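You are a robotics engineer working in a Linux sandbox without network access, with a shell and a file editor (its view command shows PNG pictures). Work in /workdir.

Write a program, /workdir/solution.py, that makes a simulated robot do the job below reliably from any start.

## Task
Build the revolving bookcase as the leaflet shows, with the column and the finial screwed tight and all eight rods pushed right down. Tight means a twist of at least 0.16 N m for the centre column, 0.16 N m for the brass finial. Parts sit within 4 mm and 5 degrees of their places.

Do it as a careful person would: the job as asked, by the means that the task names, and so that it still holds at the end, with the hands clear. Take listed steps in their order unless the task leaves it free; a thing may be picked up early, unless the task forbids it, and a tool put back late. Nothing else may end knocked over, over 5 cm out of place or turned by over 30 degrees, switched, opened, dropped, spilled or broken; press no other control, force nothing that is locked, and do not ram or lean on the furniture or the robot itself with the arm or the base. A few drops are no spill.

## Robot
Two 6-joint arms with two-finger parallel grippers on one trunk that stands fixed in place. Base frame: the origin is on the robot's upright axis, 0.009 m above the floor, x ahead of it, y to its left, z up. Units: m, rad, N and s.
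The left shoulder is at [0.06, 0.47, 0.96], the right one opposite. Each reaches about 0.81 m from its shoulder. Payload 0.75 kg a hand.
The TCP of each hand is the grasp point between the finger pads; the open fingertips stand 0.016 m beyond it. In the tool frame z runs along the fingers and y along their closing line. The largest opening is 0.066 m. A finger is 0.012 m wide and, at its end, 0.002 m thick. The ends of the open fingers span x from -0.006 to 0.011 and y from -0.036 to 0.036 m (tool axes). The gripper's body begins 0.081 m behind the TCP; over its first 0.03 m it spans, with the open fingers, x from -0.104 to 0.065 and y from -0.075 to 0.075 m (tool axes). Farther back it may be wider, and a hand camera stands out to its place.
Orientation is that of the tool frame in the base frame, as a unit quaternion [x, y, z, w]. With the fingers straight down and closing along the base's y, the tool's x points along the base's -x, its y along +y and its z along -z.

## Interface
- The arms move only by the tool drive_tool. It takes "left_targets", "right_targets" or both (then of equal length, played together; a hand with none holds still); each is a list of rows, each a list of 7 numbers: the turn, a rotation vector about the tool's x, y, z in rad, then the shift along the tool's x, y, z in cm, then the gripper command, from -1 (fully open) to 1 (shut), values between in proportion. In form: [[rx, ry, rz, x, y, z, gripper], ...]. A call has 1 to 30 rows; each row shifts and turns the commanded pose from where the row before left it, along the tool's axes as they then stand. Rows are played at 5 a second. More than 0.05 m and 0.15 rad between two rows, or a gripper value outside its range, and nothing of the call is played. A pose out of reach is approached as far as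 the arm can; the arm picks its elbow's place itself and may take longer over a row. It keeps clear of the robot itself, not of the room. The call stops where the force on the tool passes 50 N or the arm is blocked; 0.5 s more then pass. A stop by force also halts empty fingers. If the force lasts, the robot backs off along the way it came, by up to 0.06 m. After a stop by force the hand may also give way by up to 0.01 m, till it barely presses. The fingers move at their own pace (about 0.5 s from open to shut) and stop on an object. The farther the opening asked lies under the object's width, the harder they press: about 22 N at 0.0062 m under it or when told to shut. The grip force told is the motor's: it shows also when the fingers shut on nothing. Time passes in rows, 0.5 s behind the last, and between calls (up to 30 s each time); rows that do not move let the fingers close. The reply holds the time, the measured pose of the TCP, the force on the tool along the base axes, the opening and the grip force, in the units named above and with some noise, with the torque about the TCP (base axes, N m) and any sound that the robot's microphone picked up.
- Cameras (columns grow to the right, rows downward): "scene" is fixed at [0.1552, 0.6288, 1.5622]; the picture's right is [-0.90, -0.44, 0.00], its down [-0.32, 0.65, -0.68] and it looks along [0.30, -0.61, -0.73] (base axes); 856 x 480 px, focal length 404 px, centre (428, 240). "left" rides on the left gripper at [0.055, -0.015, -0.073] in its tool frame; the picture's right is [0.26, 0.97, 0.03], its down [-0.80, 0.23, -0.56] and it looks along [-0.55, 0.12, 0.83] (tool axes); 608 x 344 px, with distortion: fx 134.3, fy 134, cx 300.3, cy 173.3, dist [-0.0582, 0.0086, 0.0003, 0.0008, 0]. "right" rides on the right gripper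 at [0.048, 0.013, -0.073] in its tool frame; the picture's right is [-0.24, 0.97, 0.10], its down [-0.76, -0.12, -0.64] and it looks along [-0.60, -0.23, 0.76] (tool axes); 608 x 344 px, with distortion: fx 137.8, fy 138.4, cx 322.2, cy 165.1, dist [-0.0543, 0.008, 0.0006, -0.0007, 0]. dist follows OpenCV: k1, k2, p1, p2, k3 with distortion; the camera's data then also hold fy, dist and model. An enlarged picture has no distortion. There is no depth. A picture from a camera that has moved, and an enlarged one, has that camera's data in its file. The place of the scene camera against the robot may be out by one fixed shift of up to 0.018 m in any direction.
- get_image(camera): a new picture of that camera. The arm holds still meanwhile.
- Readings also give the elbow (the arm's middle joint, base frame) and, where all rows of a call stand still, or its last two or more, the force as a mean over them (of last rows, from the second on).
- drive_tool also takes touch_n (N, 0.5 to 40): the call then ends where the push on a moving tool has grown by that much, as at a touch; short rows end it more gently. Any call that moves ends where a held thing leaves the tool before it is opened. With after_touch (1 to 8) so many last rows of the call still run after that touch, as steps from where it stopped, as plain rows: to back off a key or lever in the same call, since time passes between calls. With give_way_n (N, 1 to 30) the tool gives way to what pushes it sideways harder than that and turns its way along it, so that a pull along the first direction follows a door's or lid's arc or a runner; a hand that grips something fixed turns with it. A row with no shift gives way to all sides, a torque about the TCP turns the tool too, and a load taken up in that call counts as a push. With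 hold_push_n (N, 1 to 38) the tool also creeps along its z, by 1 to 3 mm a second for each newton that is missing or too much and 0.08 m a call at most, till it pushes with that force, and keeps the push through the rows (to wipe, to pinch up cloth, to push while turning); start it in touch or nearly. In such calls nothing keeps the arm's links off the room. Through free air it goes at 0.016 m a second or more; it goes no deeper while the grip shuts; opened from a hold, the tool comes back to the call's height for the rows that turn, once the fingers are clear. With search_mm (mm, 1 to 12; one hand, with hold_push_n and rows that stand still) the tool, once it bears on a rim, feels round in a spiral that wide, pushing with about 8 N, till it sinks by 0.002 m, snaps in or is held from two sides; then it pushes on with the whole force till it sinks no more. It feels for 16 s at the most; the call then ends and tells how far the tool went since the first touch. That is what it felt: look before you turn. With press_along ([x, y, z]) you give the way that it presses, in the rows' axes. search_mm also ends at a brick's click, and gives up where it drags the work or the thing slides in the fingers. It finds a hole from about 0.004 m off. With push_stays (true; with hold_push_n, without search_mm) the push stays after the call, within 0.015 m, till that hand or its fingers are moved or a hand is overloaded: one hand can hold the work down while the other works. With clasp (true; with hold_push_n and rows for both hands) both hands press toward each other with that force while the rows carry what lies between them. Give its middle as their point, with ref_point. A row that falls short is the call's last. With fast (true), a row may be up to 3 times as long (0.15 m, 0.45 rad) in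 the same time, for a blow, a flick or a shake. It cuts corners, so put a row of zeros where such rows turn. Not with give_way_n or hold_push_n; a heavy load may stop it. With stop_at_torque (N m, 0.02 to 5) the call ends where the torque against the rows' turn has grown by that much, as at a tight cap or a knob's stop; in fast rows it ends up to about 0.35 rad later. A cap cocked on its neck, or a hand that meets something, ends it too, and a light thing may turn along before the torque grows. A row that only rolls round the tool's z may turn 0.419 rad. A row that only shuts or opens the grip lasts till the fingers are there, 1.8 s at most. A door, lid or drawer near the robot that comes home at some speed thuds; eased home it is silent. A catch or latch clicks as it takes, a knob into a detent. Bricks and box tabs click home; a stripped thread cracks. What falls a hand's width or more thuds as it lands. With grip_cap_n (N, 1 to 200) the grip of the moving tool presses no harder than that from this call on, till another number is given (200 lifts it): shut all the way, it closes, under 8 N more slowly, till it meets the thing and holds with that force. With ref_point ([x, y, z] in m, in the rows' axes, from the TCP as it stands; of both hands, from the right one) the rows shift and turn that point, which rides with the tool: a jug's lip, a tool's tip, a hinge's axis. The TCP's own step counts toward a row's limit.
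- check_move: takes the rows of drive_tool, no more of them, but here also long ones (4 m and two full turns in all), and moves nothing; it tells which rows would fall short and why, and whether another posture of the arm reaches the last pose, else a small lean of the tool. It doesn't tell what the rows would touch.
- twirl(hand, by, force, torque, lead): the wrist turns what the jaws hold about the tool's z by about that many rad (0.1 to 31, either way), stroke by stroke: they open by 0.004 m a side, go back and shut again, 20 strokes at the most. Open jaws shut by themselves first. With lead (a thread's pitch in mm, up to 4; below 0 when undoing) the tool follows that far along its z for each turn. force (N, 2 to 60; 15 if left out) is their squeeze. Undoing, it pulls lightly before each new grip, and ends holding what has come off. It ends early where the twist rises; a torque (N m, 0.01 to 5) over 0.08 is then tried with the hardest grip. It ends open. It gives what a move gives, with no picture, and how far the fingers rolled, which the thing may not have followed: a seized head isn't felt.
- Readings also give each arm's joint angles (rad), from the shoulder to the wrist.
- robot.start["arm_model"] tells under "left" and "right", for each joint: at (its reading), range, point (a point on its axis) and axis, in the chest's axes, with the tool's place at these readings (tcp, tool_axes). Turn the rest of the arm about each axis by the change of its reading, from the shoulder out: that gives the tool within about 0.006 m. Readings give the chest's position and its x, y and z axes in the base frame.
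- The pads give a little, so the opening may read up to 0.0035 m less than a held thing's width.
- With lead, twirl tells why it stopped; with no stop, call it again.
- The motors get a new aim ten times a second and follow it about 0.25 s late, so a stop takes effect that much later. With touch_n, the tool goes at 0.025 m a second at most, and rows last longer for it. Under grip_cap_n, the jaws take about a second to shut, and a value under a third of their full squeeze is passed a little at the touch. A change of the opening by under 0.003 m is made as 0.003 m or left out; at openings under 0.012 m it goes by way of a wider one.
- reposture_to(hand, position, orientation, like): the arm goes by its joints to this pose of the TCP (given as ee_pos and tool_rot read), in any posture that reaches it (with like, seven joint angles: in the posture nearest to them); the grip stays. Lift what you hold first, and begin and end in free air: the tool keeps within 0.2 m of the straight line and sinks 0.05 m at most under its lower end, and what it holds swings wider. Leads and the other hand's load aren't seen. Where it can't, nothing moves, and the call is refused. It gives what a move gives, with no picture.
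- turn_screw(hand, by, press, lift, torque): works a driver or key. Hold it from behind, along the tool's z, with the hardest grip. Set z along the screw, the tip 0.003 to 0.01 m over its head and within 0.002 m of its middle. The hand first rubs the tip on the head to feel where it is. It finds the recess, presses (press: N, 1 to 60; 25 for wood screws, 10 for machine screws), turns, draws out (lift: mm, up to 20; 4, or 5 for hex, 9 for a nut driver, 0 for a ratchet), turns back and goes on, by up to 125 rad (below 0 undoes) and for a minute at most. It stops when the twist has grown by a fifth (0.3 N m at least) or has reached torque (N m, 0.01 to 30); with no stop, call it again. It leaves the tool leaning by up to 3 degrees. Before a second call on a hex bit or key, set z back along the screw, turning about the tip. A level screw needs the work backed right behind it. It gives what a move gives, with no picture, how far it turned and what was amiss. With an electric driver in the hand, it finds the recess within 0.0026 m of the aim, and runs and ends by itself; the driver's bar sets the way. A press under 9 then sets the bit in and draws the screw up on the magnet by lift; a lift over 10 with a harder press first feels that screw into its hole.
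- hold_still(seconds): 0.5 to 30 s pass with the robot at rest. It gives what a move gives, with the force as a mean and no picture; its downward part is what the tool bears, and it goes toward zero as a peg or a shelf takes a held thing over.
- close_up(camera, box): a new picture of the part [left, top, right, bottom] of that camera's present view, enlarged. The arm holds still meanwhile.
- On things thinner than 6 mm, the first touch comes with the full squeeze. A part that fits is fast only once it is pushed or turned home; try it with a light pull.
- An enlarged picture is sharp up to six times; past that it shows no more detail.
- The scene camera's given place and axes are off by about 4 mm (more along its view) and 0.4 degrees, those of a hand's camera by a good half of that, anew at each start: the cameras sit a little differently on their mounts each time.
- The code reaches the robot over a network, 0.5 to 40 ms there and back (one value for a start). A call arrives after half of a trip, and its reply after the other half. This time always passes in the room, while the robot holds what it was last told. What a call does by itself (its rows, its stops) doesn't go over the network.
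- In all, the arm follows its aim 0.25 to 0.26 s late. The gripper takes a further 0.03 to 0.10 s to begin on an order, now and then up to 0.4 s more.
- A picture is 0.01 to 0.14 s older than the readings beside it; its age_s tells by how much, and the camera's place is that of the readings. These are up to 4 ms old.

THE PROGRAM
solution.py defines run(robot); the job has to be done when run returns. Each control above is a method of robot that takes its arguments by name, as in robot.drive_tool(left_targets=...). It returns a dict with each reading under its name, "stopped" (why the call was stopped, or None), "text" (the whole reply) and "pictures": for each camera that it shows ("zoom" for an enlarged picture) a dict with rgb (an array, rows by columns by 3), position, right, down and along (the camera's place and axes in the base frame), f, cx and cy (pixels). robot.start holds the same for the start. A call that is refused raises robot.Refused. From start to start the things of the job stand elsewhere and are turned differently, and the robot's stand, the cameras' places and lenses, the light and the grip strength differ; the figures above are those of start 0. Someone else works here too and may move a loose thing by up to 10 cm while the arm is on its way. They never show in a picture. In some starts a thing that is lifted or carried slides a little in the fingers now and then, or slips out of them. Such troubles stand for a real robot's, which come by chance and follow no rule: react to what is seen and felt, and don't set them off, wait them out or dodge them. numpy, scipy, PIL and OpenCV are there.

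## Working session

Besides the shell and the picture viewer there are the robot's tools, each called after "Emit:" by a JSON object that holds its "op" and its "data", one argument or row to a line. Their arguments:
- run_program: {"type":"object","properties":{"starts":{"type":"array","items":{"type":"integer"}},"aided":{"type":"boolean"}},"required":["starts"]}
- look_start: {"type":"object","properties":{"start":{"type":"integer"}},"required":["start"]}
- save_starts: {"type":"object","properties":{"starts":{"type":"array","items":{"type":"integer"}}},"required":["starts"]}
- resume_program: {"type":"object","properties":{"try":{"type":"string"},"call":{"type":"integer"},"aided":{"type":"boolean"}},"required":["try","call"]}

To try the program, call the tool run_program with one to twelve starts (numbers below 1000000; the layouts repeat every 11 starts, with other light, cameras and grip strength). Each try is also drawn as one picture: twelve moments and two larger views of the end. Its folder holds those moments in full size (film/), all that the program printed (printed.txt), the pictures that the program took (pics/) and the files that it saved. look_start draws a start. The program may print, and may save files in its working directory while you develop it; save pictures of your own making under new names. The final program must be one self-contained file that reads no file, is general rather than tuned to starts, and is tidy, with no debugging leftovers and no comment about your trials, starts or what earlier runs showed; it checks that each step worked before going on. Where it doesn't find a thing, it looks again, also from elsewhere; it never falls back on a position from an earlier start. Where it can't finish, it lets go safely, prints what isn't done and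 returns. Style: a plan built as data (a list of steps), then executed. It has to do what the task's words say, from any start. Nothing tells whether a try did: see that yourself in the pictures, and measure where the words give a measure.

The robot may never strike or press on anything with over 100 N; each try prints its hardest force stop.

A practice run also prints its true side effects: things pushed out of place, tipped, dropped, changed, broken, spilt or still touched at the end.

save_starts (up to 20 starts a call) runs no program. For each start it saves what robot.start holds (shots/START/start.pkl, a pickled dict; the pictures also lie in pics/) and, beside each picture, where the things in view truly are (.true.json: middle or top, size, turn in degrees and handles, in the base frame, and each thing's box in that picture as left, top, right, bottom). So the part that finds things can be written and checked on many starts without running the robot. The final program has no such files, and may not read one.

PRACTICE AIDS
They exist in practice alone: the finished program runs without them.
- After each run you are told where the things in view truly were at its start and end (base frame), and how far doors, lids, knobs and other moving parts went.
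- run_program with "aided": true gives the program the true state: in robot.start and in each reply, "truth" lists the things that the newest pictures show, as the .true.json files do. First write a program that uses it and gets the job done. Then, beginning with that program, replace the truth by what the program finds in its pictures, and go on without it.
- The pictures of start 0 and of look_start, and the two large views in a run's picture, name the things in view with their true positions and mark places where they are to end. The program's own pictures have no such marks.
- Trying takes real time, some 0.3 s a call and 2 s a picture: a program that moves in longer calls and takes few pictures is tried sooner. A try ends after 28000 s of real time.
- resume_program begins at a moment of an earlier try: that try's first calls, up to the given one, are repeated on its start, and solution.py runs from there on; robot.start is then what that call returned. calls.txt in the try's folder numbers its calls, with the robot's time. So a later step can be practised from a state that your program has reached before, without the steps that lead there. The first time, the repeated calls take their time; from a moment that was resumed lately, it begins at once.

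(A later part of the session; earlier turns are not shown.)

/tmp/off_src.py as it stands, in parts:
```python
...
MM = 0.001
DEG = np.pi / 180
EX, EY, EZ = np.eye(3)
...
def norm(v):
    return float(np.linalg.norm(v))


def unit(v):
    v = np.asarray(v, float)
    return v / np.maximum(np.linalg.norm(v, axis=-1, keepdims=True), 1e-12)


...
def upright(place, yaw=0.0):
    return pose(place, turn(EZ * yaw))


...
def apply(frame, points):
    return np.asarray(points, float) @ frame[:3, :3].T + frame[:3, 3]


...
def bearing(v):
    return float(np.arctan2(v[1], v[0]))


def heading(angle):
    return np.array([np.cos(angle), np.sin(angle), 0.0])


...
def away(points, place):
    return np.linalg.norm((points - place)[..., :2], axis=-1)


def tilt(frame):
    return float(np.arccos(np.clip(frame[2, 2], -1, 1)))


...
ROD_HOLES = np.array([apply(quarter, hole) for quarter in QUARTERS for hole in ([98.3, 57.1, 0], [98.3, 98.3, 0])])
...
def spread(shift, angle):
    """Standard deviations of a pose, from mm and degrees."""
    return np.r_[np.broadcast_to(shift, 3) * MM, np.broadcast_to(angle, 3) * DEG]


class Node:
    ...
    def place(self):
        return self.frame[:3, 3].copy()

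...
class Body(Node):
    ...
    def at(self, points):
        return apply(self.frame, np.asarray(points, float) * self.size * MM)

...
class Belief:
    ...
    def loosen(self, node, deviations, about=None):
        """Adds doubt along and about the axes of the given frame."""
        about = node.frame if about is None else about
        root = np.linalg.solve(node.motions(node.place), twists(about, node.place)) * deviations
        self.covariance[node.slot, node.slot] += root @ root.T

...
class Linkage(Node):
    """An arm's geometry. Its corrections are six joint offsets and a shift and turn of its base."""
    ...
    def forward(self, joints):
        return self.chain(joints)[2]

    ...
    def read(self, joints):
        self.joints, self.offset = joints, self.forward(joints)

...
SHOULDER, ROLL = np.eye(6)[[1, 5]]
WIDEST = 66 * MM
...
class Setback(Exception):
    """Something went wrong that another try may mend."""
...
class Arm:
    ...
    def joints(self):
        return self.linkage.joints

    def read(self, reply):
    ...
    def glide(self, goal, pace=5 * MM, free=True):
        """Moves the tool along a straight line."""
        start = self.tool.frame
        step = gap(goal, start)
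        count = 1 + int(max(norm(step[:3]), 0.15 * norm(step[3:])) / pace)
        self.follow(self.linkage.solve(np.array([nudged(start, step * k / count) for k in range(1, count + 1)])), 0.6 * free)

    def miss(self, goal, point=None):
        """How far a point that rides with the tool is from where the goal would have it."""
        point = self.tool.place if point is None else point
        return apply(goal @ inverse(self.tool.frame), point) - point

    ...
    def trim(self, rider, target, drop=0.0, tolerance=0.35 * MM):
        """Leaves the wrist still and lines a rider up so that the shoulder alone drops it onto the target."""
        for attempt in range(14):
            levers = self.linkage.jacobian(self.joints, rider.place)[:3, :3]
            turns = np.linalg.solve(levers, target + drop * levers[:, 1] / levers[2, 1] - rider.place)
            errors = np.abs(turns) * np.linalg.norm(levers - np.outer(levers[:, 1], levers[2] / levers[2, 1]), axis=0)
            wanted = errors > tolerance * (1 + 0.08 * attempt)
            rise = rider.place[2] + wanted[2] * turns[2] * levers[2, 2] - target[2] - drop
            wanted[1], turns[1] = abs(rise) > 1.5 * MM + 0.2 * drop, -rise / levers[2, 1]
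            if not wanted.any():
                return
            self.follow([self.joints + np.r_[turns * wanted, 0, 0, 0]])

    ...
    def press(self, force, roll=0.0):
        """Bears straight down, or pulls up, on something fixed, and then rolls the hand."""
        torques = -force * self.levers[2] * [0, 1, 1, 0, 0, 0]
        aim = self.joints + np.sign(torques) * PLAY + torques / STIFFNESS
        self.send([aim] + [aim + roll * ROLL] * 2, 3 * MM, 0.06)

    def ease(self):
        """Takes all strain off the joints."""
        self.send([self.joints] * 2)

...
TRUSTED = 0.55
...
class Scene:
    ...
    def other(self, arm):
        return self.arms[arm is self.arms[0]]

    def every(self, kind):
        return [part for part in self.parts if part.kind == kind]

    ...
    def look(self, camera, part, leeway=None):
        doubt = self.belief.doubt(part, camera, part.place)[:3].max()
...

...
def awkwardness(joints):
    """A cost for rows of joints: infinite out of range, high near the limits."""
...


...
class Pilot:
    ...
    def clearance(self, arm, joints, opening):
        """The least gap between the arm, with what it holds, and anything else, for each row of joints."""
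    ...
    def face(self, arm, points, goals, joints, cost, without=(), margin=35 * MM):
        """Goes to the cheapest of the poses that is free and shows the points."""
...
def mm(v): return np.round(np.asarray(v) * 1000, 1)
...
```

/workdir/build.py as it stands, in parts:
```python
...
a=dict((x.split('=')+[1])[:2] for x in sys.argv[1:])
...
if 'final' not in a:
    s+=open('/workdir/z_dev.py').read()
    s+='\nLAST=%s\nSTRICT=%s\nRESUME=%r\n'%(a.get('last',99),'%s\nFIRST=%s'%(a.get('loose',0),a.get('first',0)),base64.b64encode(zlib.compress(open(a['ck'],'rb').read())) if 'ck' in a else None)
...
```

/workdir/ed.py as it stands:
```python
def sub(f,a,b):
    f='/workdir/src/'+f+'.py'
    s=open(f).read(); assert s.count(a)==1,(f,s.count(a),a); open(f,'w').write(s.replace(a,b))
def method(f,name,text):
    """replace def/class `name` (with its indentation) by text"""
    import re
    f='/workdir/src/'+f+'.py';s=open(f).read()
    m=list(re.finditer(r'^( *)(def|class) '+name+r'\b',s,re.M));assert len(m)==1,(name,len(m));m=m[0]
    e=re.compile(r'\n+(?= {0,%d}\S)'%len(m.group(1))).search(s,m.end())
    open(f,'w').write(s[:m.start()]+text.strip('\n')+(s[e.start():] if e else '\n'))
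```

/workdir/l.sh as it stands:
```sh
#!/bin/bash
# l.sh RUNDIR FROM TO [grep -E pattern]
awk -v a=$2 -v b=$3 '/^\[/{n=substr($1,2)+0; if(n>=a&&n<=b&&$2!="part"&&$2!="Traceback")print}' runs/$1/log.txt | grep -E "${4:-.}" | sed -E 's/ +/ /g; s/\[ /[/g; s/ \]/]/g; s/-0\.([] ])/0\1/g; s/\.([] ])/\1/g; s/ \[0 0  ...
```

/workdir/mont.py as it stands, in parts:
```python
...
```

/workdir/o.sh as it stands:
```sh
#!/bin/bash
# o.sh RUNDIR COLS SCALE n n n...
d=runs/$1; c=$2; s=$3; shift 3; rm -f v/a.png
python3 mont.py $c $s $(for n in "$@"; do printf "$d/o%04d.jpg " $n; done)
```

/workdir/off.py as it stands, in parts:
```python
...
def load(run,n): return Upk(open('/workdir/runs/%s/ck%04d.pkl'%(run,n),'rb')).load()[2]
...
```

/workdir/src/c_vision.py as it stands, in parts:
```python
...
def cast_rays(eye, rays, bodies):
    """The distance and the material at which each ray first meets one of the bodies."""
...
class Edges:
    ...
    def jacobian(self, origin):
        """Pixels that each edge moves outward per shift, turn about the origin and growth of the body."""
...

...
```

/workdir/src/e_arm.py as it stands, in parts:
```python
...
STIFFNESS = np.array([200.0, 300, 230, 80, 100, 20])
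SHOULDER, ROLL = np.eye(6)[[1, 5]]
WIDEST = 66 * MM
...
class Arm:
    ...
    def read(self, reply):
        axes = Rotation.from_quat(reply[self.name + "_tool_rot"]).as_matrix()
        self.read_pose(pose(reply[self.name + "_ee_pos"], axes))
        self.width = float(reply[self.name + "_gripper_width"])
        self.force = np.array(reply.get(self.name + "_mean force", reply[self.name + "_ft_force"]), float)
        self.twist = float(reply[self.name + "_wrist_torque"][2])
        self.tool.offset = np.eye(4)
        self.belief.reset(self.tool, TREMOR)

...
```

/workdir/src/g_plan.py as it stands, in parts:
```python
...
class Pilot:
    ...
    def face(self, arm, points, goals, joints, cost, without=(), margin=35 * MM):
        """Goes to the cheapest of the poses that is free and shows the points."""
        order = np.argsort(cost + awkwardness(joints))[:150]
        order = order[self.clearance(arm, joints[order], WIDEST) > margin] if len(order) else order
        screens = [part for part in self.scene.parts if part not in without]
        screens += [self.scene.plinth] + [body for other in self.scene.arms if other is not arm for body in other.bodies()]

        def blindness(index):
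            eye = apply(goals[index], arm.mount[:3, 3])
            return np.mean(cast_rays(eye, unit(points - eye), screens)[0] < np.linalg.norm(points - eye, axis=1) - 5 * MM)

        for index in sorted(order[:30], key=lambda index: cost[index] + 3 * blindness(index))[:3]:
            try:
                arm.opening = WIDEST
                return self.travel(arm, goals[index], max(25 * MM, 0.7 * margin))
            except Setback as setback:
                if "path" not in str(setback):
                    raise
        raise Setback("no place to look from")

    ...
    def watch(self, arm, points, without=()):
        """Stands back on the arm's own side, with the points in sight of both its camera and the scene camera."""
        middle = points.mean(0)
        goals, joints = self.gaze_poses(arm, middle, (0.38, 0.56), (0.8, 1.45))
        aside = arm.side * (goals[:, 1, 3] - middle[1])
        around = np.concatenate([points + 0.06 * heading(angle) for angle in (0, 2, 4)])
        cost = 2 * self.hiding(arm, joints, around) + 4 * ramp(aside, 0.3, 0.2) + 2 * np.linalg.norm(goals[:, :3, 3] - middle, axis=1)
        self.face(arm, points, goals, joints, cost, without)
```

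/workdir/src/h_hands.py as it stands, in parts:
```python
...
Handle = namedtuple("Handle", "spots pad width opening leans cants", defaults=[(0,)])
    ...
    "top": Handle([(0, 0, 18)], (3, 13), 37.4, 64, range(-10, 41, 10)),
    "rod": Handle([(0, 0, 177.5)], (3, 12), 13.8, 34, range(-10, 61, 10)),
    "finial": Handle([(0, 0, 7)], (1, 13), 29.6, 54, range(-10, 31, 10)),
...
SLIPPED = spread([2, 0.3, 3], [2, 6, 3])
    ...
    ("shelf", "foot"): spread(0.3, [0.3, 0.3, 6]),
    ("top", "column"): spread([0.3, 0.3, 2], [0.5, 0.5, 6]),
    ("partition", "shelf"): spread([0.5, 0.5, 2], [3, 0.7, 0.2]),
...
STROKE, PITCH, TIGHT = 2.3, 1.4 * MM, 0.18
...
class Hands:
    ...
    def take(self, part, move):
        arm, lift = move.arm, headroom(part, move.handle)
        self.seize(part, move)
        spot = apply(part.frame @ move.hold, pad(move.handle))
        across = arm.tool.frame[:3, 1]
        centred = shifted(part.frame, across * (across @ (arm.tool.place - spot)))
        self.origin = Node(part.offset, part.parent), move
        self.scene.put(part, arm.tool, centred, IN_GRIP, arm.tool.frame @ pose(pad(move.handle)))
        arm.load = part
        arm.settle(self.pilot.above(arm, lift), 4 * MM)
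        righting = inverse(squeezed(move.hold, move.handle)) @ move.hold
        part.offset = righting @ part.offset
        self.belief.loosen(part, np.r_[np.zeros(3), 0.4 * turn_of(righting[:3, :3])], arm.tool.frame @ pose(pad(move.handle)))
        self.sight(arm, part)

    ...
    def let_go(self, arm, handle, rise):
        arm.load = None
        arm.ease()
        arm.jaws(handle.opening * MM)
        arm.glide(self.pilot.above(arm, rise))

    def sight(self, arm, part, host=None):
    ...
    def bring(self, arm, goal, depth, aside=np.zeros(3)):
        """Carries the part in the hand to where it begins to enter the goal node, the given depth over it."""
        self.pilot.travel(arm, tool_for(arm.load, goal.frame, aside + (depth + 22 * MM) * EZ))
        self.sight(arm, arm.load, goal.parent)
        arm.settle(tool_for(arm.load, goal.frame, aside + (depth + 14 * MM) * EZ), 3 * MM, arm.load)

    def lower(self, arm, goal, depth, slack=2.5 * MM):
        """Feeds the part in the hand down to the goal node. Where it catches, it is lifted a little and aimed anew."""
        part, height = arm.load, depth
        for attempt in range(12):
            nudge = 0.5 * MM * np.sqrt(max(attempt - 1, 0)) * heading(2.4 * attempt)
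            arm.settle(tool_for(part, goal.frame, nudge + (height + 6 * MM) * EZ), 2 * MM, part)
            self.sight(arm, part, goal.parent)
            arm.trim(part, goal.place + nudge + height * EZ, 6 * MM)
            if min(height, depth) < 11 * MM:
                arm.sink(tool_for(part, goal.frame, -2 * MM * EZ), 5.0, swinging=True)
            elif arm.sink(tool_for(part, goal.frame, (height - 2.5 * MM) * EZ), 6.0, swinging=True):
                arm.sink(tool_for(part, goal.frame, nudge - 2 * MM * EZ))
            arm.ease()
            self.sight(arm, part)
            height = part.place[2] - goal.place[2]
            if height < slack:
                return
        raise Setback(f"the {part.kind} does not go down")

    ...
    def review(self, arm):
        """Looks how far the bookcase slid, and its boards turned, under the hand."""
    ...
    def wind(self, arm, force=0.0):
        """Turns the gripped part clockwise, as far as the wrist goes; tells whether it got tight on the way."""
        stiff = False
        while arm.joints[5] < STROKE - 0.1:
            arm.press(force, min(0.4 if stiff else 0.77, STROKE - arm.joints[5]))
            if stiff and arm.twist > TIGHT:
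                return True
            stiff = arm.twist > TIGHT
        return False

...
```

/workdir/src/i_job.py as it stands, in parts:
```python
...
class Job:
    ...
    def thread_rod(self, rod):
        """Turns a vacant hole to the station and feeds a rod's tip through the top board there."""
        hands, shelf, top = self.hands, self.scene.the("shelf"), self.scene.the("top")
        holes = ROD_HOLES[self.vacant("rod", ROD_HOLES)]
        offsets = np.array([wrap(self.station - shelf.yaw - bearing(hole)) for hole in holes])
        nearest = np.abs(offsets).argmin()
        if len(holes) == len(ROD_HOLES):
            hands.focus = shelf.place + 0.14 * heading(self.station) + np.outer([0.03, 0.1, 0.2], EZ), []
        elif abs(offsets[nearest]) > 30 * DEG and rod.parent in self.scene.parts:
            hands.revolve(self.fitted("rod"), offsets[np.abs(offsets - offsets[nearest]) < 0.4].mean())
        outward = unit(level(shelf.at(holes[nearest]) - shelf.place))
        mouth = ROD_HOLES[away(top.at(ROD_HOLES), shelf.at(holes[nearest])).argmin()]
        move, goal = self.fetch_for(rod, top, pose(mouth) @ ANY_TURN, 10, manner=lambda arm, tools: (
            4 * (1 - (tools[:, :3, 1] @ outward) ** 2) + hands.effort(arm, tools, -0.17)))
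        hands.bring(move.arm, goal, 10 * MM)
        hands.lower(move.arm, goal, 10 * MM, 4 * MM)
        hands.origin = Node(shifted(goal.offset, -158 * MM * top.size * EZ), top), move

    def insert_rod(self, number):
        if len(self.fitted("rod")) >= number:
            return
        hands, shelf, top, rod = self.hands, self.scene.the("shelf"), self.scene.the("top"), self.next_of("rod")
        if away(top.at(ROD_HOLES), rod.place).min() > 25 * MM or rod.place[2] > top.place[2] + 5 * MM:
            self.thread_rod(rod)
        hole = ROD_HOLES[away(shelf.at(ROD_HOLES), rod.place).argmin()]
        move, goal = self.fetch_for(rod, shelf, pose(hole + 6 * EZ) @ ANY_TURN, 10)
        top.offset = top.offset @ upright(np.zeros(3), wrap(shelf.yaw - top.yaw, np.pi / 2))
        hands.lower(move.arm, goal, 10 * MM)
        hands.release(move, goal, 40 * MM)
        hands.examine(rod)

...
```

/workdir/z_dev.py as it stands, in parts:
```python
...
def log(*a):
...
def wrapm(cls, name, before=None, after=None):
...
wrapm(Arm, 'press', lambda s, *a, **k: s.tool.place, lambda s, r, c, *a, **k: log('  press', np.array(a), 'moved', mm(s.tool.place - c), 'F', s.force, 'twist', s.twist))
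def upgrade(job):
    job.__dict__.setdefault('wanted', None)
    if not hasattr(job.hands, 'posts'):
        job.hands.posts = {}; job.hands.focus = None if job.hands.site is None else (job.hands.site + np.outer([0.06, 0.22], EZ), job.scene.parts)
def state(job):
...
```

```bash
cd /workdir && ./l.sh 027_start11 852 887 'top|sink|glide' | cut -c1-110;  ./l.sh 027_start11 936 1103 'rod|sink|glide|trim' | grep -v "obs right" | cut -c1-120
```

```text
[857] sink False {} miss [-.2 -1.7 -2.5] push -3 [-2, 0, 0, -1, -1, 5] F [-3 -4.3 5.2]
[859] obs right top .72 (.72 n115 s1.6) (.73 n115 s.2) [-.1 -.3 0] [-.9 .3 .1]
[860] obs scene top .93 (.93 n434 s1.0) [-.1 0 -.2]
[861] obs left top .71 (.71 n380 s3.7) (.73 n371 s2.3) [-.1 0 .3] [-.2 0 -.1]
[862] glide right [342.8 30.3 971.3] miss [.2 -.1 6.1] [.5 -.7 .3] F [.9 3.5 -4.2] w 36.7 
[863] glide right [342.8 30.3 971.3] miss [-.2 -1 -.6] [0 .1 -.2] F [1.6 3.7 -2.9] w 36.7 
[867] obs right top .82 (.82 n118 s.6) [0 0 -.1] [.2 -.1 .1]
[868] obs scene top .92 (.92 n437 s.4)
[869] obs left top .61 (.61 n196 s3.3) (.61 n196 s.4) [0 -.1 -.3] [-.2 .1 -.1]
[875] sink False {'swinging': True} miss [.1 -1.1 -2.5] push -4 [-2, -4, -2, 0, 2] F [-3.1 -3.6 2.4]
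[877] obs right top .72 (.72 n112 s1.8) (.70 n113 s.2) [.1 .2 .1] [.8 -.4 .1]
[878] obs scene top .92 (.92 n433 s.5) [0 0 -.1]
[879] obs left top .71 (.71 n378 s3.1) (.74 n373 s1.9) [-.1 0 .3] [-.2 0 -.1]
[882] glide right [343.3 31.4 1018.9] miss [-.7 1.1 -11.6] [-.8 .7 .4] F [-3.1 -4.6 -2.3] w 63.7 
[886] obs scene top .95 (.95 n448 s.7) [.2 -.2 .3] [0 .1 .2]
[886] obs left top .78 (.65 n324 s2.1) (.78 n300 s3.1) [.5 -.7 -3] [.9 -.5 .4]
[887] obs left top .75 (.75 n372 s2.8) [0 -.1 .2] [.2 0 .1]
[936] sink True {'swinging': True} miss [-.3 0 -.5] push 1 [0, -2, -1, -2] F [-2.8 -5.4 -3.8]
[939] obs scene rod .98 (.98 n178 s.7) [0 -.4 .1] [-.1 0 0]
[940] obs left rod .92 (.92 n107 s.4) [0 -.3 0] [-.1 0 0]
[942] glide right [234.9 11.9 972.3] miss [-.8 -2.3 -2.8] [-.2 .2 -.3] F [.2 .6 1.1] w 12.3 
[943] glide right [234.9 11.9 972.3] miss [-1.3 -.1 1.7] [0 .1 .1] F [1.7 4.7 .4] w 12.3 
[948] obs scene rod .91 (.91 n83 s1.1) [-.1 2 -.1] [.6 0 0]
[949] obs left rod .80 (.80 n20 s.6)
[952] trim 3 off [.2 1.5 4.4]
[956] sink False {'swinging': True} miss [1.9 -2.9 -5.2] push -3 [1, 0, 0, 5] F [-2.9 -3.8 4.8]
[959] obs scene rod .92 (.92 n121 s1.8) [1.3 -.9 -.1] [-.3 -.4 .1]
[960] obs left rod .66 (.66 n15 s.2) (.73 n21 s.3)
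[961] glide right [235 12 965.9] miss [-.1 -1.1 -1.9] [-.2 -.1 0] F [1.6 4.2 -.5] w 12.3 
[966] obs scene rod .89 (.89 n81 s1.6) [.5 2.3 -.1] [.7 -.2 .1]
[967] obs left rod .63 (.63 n18 s.1) (.56 n18 s.8)
[967] trim 0 off [1.1 2.4 7.2]
[971] sink False {'swinging': True} miss [.5 -2 -4.9] push -1 [1, 0, 2, 6] F [-1.7 -1.6 6.1]
[974] obs scene rod .96 (.96 n116 s.5) [.3 -.4 0] [-.1 -.1 0]
[975] obs left rod .57 (.57 n15 s.1) (.67 n14 s.4)
[976] glide right [235.4 12.4 965.8] miss [-.4 .3 .6] [0 -.1 .2] F [-.7 .3 -3.2] w 12.3 
[981] obs scene rod .93 (.93 n76 s.9) [.4 .4 -.1] [.1 -.1 0]
[982] obs left rod .67 (.67 n17 s.1) (.75 n17 s.5)
[991] trim 9 off [.8 3 7.9]
[995] sink False {'swinging': True} miss [1.4 -.3 -4.7] push -2 [0, 2, 3, 6] F [-2.9 -3.3 6.2]
[998] obs scene rod .96 (.96 n116 s1.3) [1 -.7 .1] [-.2 -.3 .1]
[999] obs left rod .57 (.57 n15 s.1) (.60 n14 s.4)
[1000] glide right [235.8 13.5 965.9] miss [-.1 -.5 .6] [.1 0 .1] F [1.5 4.5 -.4] w 12.3 
[1005] obs scene rod .96 (.96 n122 s.5) [.1 -.7 0] [-.2 0 0]
[1006] obs left rod .71 (.71 n17 s.1) (.75 n17 s.5)
[1009] trim 3 off [.5 2.2 7.3]
[1011] sink False {'swinging': True} miss [.9 -5.5 -9.2] push -3 [0, 2] F [-2.8 -.6 2.3]
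[1014] obs scene rod .91 (.91 n127 s1.8) [0 -2.7 0] [-.9 0 -.1]
[1015] obs left rod .80 (.80 n23 s.2) [-.1 .1 0]
[1016] glide right [234.6 13.3 970.5] miss [-1.6 -2.6 -.8] [-.5 .2 0] F [1.4 4.9 0] w 12.3 
[1017] glide right [234.6 13.3 970.5] miss [-1.5 -.4 -.6] [-.1 .2 0] F [-1.7 -2.4 -1.2] w 12.3 
[1022] obs scene rod .95 (.95 n125 s.9) [-.2 -1 0] [-.4 .1 0]
[1023] obs left rod .67 (.67 n21 s.3) (.77 n21 s.5)
[1030] trim 7 off [1.6 2.7 8.2]
[1035] sink False {'swinging': True} miss [.9 -.6 -4.6] push -0 [0, 0, 0, 3, 7] F [-1.4 -1.3 6.8]
[1038] obs scene rod .97 (.97 n119 s.9) [.6 -.4 0] [-.1 -.2 .1]
[1039] obs left rod .63 (.63 n15 s.3) (.60 n14 s.4)
[1040] glide right [236.3 13 966.4] miss [.9 -.5 1.7] [.3 -.1 -.2] F [1.4 4.8 .3] w 12.3 
[1045] obs scene rod .95 (.95 n120 s.3) [.1 -.2 0]
[1046] obs left rod .77 (.64 n17 s.2) (.77 n16 s.5) [-1 2.2 1.2] [.8 .3 -.1]
[1060] trim 14 off [-1 4.6 10]
[1065] sink False {'swinging': True} miss [-9.5 7 -4.4] push 8 [8, 7, 10, 12, 14] F [-21.1 -7.9 14.5]
[1068] obs scene rod .79 (.79 n25 s1.3) [1.5 -.1 -.3] [0 -.6 -.3]
[1069] obs left rod hidden (.58 n12 s.4)
[1070] glide right [235.3 14.9 964.8] miss [-32.9 11.6 6.8] [1 1.6 2.6] F [.3 3.5 2.5] w 12.3 
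[1071] glide right [235.3 14.9 964.8] miss [-31.2 12.1 3.3] [.6 1.8 1.8] F [9.8 6.6 1.2] w 12.3 
[1072] glide right [235.3 14.9 964.8] miss [-26.3 8.1 2.5] [.3 1.8 1.8] F [12.9 3.1 -2] w 12.3 
[1073] glide right [235.3 14.9 964.8] miss [-14.5 3.6 1.5] [0 .9 .5] F [13.2 1.9 -3.4] w 12.6 
[1074] glide right [235.3 14.9 964.8] miss [-5.3 3.7 1.6] [.4 .4 .3] F [12.8 .5 -4] w 12.6 
[1075] glide right [235.3 14.9 964.8] miss [-4.3 1.7 0] [.2 .4 -.1] F [12.5 -.7 -4.8] w 12.6 
[1084] obs scene rod .82 (.82 n157 s2.6) [6.8 -9.8 0] [-3.3 -2.1 .5]
[1085] obs left rod .76 (.76 n93 s1.8) [-.7 .6 0] [.2 .2 0]
[1091] trim 6 off [.3 1.7 4.1]
[1096] sink False {'swinging': True} miss [19.7 -11.7 -3.7] push 6 [6, 5, 8, 10, 12] F [9.4 -2.1 12]
[1099] obs scene rod .15 (.15 n171 s1.4) (.54 n165 s2.5)
[1100] obs left rod .12 (.12 n99 s.3) (.48 n93 s2.2)
[1102] obs scene rod .34 (.34 n143 s2.2) (.29 n143 s2.0)
[1103] obs left rod .52 (.52 n75 s1.5) (.53 n77 s1.3)
[1103] SETBACK the rod is not as it was in the fingers sight <- lower <- insert_rod <- act
```

```bash
cd /workdir && ./o.sh 027_start11 2 1 974 975 940 886
```

```text
(no output)
```

View /workdir/v/a.png

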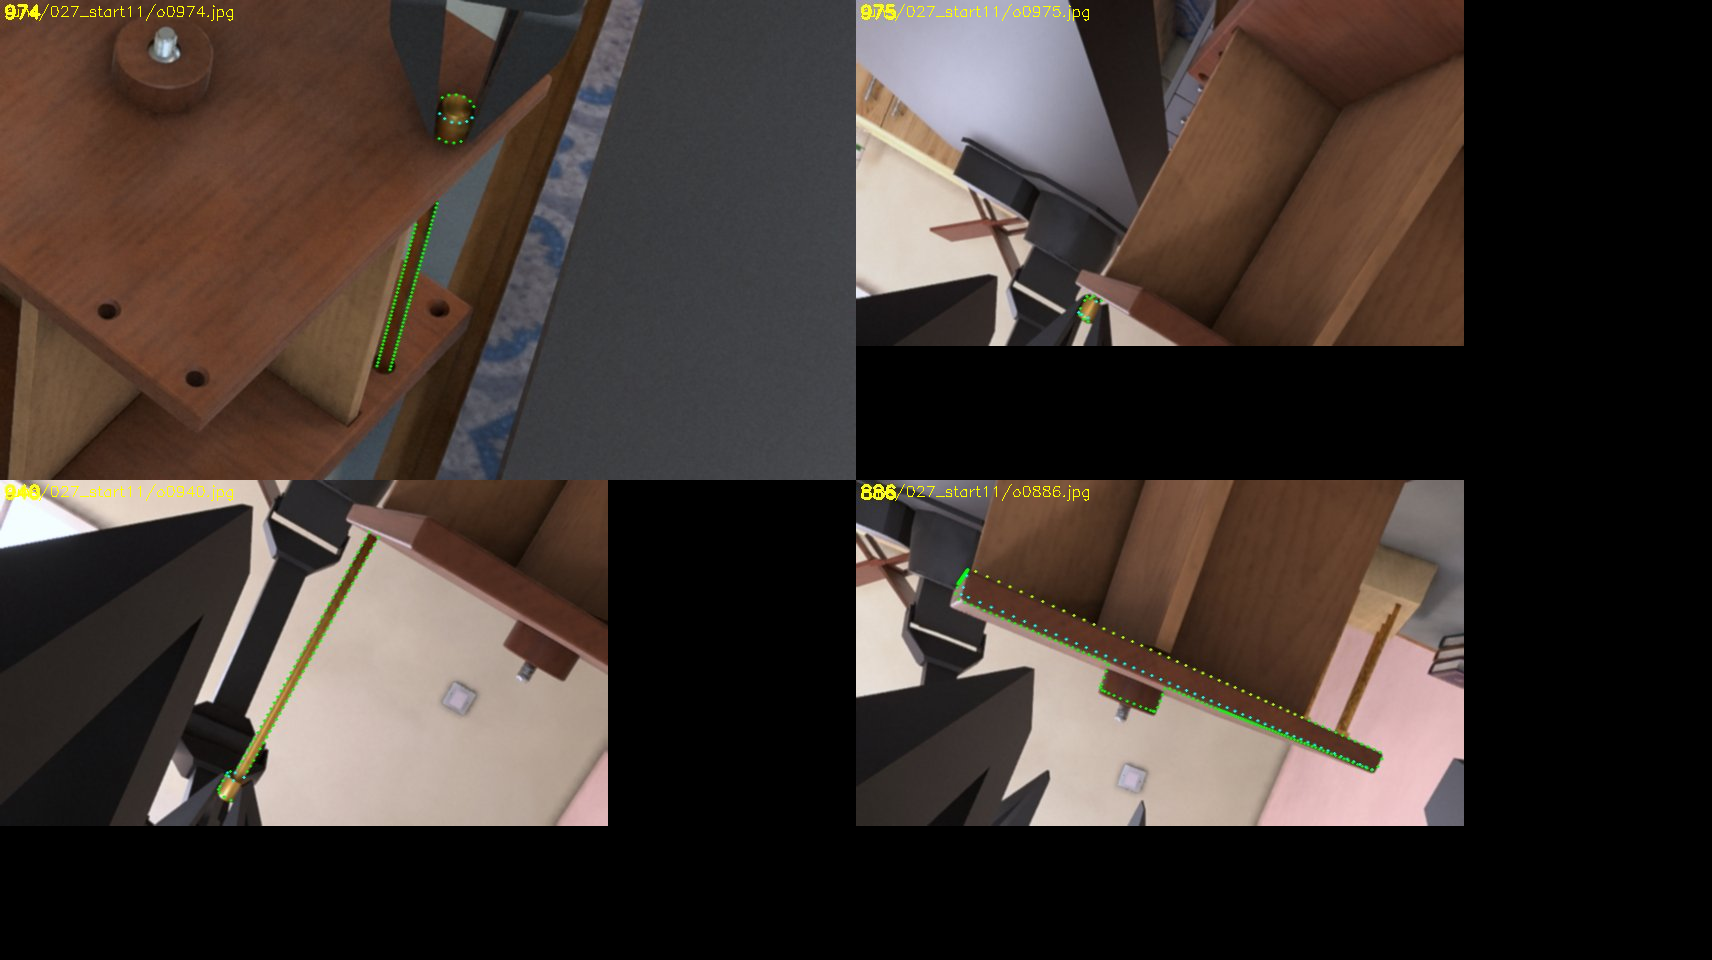

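```bash
cd /workdir && cat > e1.py <<'E'
from ed import *
sub('h_hands','"rod": Handle([(0, 0, 177.5)], (3, 12), 13.8,','"rod": Handle([(0, 0, 181)], (3, 13), 14,')
method('e_arm','settle','''
    def strained(self, calm):
        """Tells whether the force has grown by more than friction explains, and if so gives way."""
        if norm(self.force - calm) < 13:
            return False
        self.ease()
        return True

    def settle(self, goal, tolerance=2 * MM, rider=None):
        """Glides to a pose in free air and corrects until the tool, or a node that rides on it, is there."""
        calm = self.force[2] * EZ - 3 * EZ * (goal[2, 3] > self.tool.place[2])
        for attempt in range(6):
            self.glide(goal)
            if self.strained(calm):
                raise Setback("the hand met something")
            if norm(self.miss(goal, rider and rider.place) * [1, 1, 0.5]) < tolerance * (1 + 0.15 * attempt):
                return
''')
sub('e_arm','''        for attempt in range(14):
''','''        calm = self.force[2] * EZ
        for attempt in range(14):
''')
sub('e_arm','if not wanted.any():','if not wanted.any() or self.strained(calm):')
E
python3 e1.py; cat > t8.py <<'E'
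from off import *
for r in ('025_start11','025_start13','026_start11'):
    d=pickle.load(open(f'runs/{r}/data.pkl','rb'))
    L={h:Linkage(np.array([.06,.47*s,.96])) for h,s in (('left',1),('right',-1))}
    T=[];F=[]
    for x in d:
        l=L[x['h']];p=l.forward(x['q'])[:3,3];J=l.jacobian(x['q'],p);T.append(J.T@np.r_[x['f'],x['tq']]);F.append(norm(x['f'][:2]))
    T=np.abs(T);m=np.array([not x['load'] for x in d])
    for h in L:
        k=m&np.array([x['h']==h for x in d]);print(r,h,k.sum(),np.percentile(T[k],[50,90,97],axis=0).ravel(),np.percentile(np.array(F)[k],[50,90,97,100]))
d=pickle.load(open(f'runs/027_start11/data.pkl','rb'))
for x in d:
    if 1046<x['n']<1061:
        l=L[x['h']];p=l.forward(x['q'])[:3,3];J=l.jacobian(x['q'],p);print(x['n'],mm(p),x['f'],J.T@np.r_[x['f'],x['tq']])
E
timeout 100 python3 t8.py
```

```text
025_start11 left 142 [0.12 0.48 0.82 0.06 0.42 0.02 0.4  1.98 1.53 0.18 1.03 0.06 0.57 4.12 2.89 0.23 1.18 0.09] [2.6  5.79 6.88 8.95]
025_start11 right 76 [0.24 0.53 1.07 0.07 0.65 0.02 4.71 1.89 2.55 1.23 1.8  0.06 6.01 3.19 3.15 1.69 2.38 0.08] [ 3.89 12.04 14.39 16.2 ]
025_start13 left 41 [0.1  0.5  1.01 0.04 0.6  0.02 0.39 1.13 1.49 0.16 0.92 0.04 0.59 1.52 1.69 0.21 1.53 0.05] [3.34 5.07 8.02 8.28]
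025_start13 right 132 [0.11 0.47 0.75 0.05 0.36 0.03 0.73 1.44 1.62 0.29 1.09 0.06 2.42 3.64 2.22 0.58 1.37 0.08] [ 2.06  6.08  8.66 10.16]
026_start11 left 70 [0.12 0.58 0.79 0.06 0.45 0.02 0.41 1.02 1.59 0.18 1.3  0.04 0.65 1.58 1.82 0.48 1.44 0.11] [2.57 6.9  7.74 8.89]
026_start11 right 15 [0.04 0.52 0.7  0.07 0.14 0.01 0.22 0.97 1.2  0.15 0.47 0.02 0.32 1.72 1.32 0.2  0.8  0.03] [1.03 2.76 4.01 4.77]
1047 [236.3   8.3 969.8] [-0.64  4.   -0.96] [ 0.97  0.54 -0.48  0.4  -0.52  0.05]
1048 [236.5   8.1 969.8] [-1.35  2.83 -1.36] [ 1.13  0.63 -0.1   0.41 -0.32 -0.  ]
1049 [237.    7.5 969.6] [-3.61  0.41 -0.46] [1.79 0.15 0.4  0.58 0.29 0.  ]
1050 [237.2   6.7 969.9] [-4.86 -0.52 -3.03] [2.23 1.48 1.68 0.59 0.74 0.01]
1051 [237.1   7.  970.8] [-6.45 -1.36 -3.61] [ 2.88  1.8   2.29  0.57  1.12 -0.05]
1052 [237.2   7.2 971.1] [-10.24  -5.14  -2.13] [ 3.96  0.93  2.98  0.9   2.01 -0.  ]
1053 [237.6   8.  970.8] [-12.29  -5.98  -1.7 ] [ 4.83  0.66  3.21  1.11  2.33 -0.06]
1054 [239.3   8.2 972.4] [-13.35  -5.45  -2.25] [5.42 1.04 3.52 1.36 2.52 0.01]
1055 [240.9   7.7 972.8] [-14.77  -4.26   1.49] [ 6.33 -0.79  2.2   1.9   2.42  0.01]
1056 [242.4   8.1 973.8] [-16.14  -5.51   2.32] [ 6.72 -1.32  2.27  2.05  2.67  0.03]
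1057 [244.    8.6 973.8] [-18.19  -6.78   4.39] [ 7.46 -2.49  1.98  2.28  2.95 -0.01]
1058 [245.3   8.3 973.6] [-19.19  -4.93   6.87] [ 8.31 -3.62  0.99  2.79  2.84  0.01]
1059 [250.6   7.4 974.9] [-19.73  -4.54   8.19] [ 8.56 -4.39  0.46  3.    2.76  0.02]
1060 [254.1   6.4 973.8] [-20.88  -6.92   8.06] [ 8.64 -4.49  1.05  2.87  3.18 -0.06]
```

```bash
cd /workdir && cat > e1.py <<'E'
from ed import *
method('e_arm','strained','''
    def yields(self):
        """Gives way, and tells so, if the joints bear more than friction and a carried part explain."""
        torques = np.r_[self.force, self.torque] @ self.linkage.jacobian(self.joints, self.tool.place)
        strained = (np.abs(torques[:3]) > STRAIN).any()
        if strained:
            self.ease()
        return strained
''')
sub('e_arm','''        calm = self.force[2] * EZ - 3 * EZ * (goal[2, 3] > self.tool.place[2])
''','')
sub('e_arm','''        calm = self.force[2] * EZ
''','')
sub('e_arm','if self.strained(calm):','if self.yields():')
sub('e_arm','or self.strained(calm):','or self.yields():')
sub('e_arm','SHOULDER, ROLL =','STRAIN = np.array([2.8, 8.5, 6.0])\nSHOULDER, ROLL =')
sub('e_arm','self.twist = float(reply[self.name + "_wrist_torque"][2])','self.torque = np.array(reply[self.name + "_wrist_torque"], float)')
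sub('h_hands','if stiff and arm.twist > TIGHT','if stiff and arm.torque[2] > TIGHT')
sub('h_hands','stiff = arm.twist > TIGHT','stiff = arm.torque[2] > TIGHT')
sub('h_hands','spread([0.3, 0.3, 2], [0.5, 0.5, 6])','spread(0.3, [0.2, 0.2, 6])')
method('h_hands','sight','''
    def sight(self, arm, host=None):
        """Updates the part in the hand, and the part that is to take it, from every camera that looks their way."""
        scene, part, leeway = self.scene, arm.load, self.leeway(arm.load)
        self.belief.loosen(part, 0.1 * SLIPPED, leeway[2])
        cameras = [arm.camera, scene.camera] + [scene.other(arm).camera] * bool(self.focus)
        if host and max(scene.look(camera, host, self.leeway(host)) or 0 for camera in cameras) < TRUSTED:
            self.review(arm)
        for slip in (SLIPPED, 2.5 * SLIPPED):
            if max(scene.look(camera, part, (part, slip, leeway[2])) or 0 for camera in cameras) >= TRUSTED:
                return
        raise Setback(f"the {part.kind} is not as it was in the fingers")
''')
s=open('src/h_hands.py').read()
s=s.replace('self.sight(arm, part)','self.sight(arm)').replace('self.sight(arm, arm.load, ','self.sight(arm, ').replace('self.sight(arm, part, ','self.sight(arm, ')
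open('src/h_hands.py','w').write(s)
sub('h_hands','''            arm.ease()
            self.sight(arm)
            height = part.place[2] - goal.place[2]
''','''            lowest = arm.joints
            arm.ease()
            self.sight(arm)
            height = (arm.linkage.forward(lowest) @ part.offset)[2, 3] - goal.place[2]
''')
sub('g_plan','''        order = np.argsort(cost + awkwardness(joints))[:150]
        order = order[self.clearance(arm, joints[order], WIDEST) > margin] if len(order) else order
''','')
sub('g_plan','''
        def blindness(index):
            eye = apply(goals[index], arm.mount[:3, 3])
            return np.mean(cast_rays(eye, unit(points - eye), screens)[0] < np.linalg.norm(points - eye, axis=1) - 5 * MM)

        for index in sorted(order[:30], key=lambda index: cost[index] + 3 * blindness(index))[:3]:
''','''        eyes = (goals @ arm.mount)[:, :3, 3]
        blind = [cast_rays(point, unit(eyes - point), screens)[0] < np.linalg.norm(eyes - point, axis=1) for point in points]
        order = np.argsort(cost + awkwardness(joints) + 3 * np.mean(blind, axis=0))[:150]
        for index in order[self.clearance(arm, joints[order], WIDEST) > margin][:3]:
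''')
sub('g_plan','(0.38, 0.56), (0.8, 1.45))','(0.32, 0.56), (0.6, 1.45))')
sub('g_plan','''        self.face(arm, points, goals, joints, cost, without)''','''        self.face(arm, points, goals, joints, cost, without, 50 * MM)''')
sub('g_plan','+ 2 * np.linalg.norm(goals[:, :3, 3] - middle, axis=1)','+ away(goals[:, :3, 3], middle) + 2 * goals[:, 2, 3]')
sub('i_job','''            hands.focus = shelf.place + 0.14 * heading(self.station) + np.outer([0.03, 0.1, 0.2], EZ), []
        elif abs(''','''            pair = apply(upright(shelf.place, self.station - bearing(ROD_HOLES[:2].sum(0))), ROD_HOLES[:2] * shelf.size * MM)
            hands.focus = np.concatenate([pair + height * EZ for height in (0.03, 0.1, 0.22)]), self.scene.every("rod")
        elif abs(''')
sub('i_job','''        if away(top.at(ROD_HOLES), rod.place).min() > 25 * MM or rod.place[2] > top.place[2] + 5 * MM:
''','''        if (rod.parent if rod.parent in self.scene.parts else hands.origin[0].parent) is not top:
''')
sub('i_job','''        hands.lower(move.arm, goal, 10 * MM)
''','''        hands.lower(move.arm, goal, 10 * MM, 5 * MM)
        move.arm.press(12.0)
        hands.sight(move.arm)
        move.arm.ease()
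''')
s=open('z_dev.py').read()
s=s.replace("s.twist","s.torque[2]").replace("    job.__dict__.setdefault('wanted', None)\n","    job.__dict__.setdefault('wanted', None)\n    for a in job.scene.arms: a.__dict__.setdefault('torque', np.zeros(3))\n")
s=s.replace("def upgrade(","""wrapm(Arm, 'yields', lambda s: s.force, lambda s, r, c: r and log('  YIELDS', c))
wrapm(Hands, 'release', lambda s, move, goal, *a: log('  release at', mm(move.arm.load.place - goal.place), 'tilt %.1f' % (tilt(move.arm.load.frame) / DEG)))
wrapm(Hands, 'examine', None, lambda s, r, c, p: log('  examined', p.kind, mm(p.offset[:3, 3] / p.size), 'tilt %.1f' % (tilt(p.frame) / DEG)))
def upgrade(""")
open('z_dev.py','w').write(s)
E
python3 e1.py; python3 build.py ck=runs/025_start11/ck0558.pkl first=8 loose=0
```

```text
(no output)
```

Emit:
{"op": "resume_program", "data": {
  "try": "025_start11",
  "call": 558
}}

```text
start 11: the program ran to its end; ended at 3175 s after 1633 calls; force stops 0; side effects: none; picture: runs/028_start11/film.png
truly, at the start (base frame, m): bookcase foot middle [0.53, -0.109, 0.774], turned 161.0 degrees; bearing ring middle [0.274, -0.015, 0.735], turned -139.0 degrees; grooved shelf middle [0.351, 0.274, 0.75], turned -85.0 degrees; partition middle [0.539, 0.309, 0.815], turned -80.0 degrees; partition middle [0.585, 0.318, 0.815], turned -80.0 degrees; partition middle [0.563, 0.175, 0.815], turned -80.0 degrees; partition middle [0.609, 0.183, 0.815], turned -80.0 degrees; top board middle [0.333, -0.352, 0.744], turned -92.0 degrees; gallery rod middle [0.514, -0.269, 0.828], turned -77.0 degrees; gallery rod middle [0.558, -0.259, 0.828], turned -77.0 degrees; gallery rod middle [0.525, -0.316, 0.828], turned -77.0 degrees; gallery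 rod middle [0.569, -0.306, 0.828], turned -77.0 degrees; gallery rod middle [0.537, -0.364, 0.828], turned -77.0 degrees; gallery rod middle [0.58, -0.354, 0.828], turned -77.0 degrees; gallery rod middle [0.548, -0.412, 0.828], turned -77.0 degrees; gallery rod middle [0.591, -0.401, 0.828], turned -77.0 degrees
truly, at the end (base frame, m): grooved shelf middle [0.344, 0.029, 0.785], turned -113.0 degrees; partition middle [0.295, 0.024, 0.852], turned -23.0 degrees; partition middle [0.339, 0.079, 0.852], turned -113.0 degrees; partition middle [0.394, 0.035, 0.852], turned 156.0 degrees; partition middle [0.356, -0.022, 0.852], turned 67.0 degrees; top board middle [0.344, 0.03, 0.945], turned 156.0 degrees; gallery rod middle [0.47, 0.079, 0.866], turned -168.0 degrees; gallery rod middle [0.219, -0.02, 0.866], turned 11.0 degrees; gallery rod middle [0.357, -0.08, 0.866], turned 63.0 degrees; gallery rod middle [0.295, 0.155, 0.866], turned -102.0 degrees; gallery rod middle [0.394, -0.096, 0.866], turned 150.0 degrees; gallery rod middle [0.331, 0.14, 0.866], turned -38.0 degrees; gallery rod middle [0.454, 0.043, 0.866], turned -157.0 degrees; gallery rod middle [0.235, 0.017, 0.866], turned 29.0 degrees; centre column middle [0.344, 0.029, 0.887], turned -115.0 degrees; brass finial middle [0.344, 0.029, 0.975], turned -58.0 degrees
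The bookcase is built.
```

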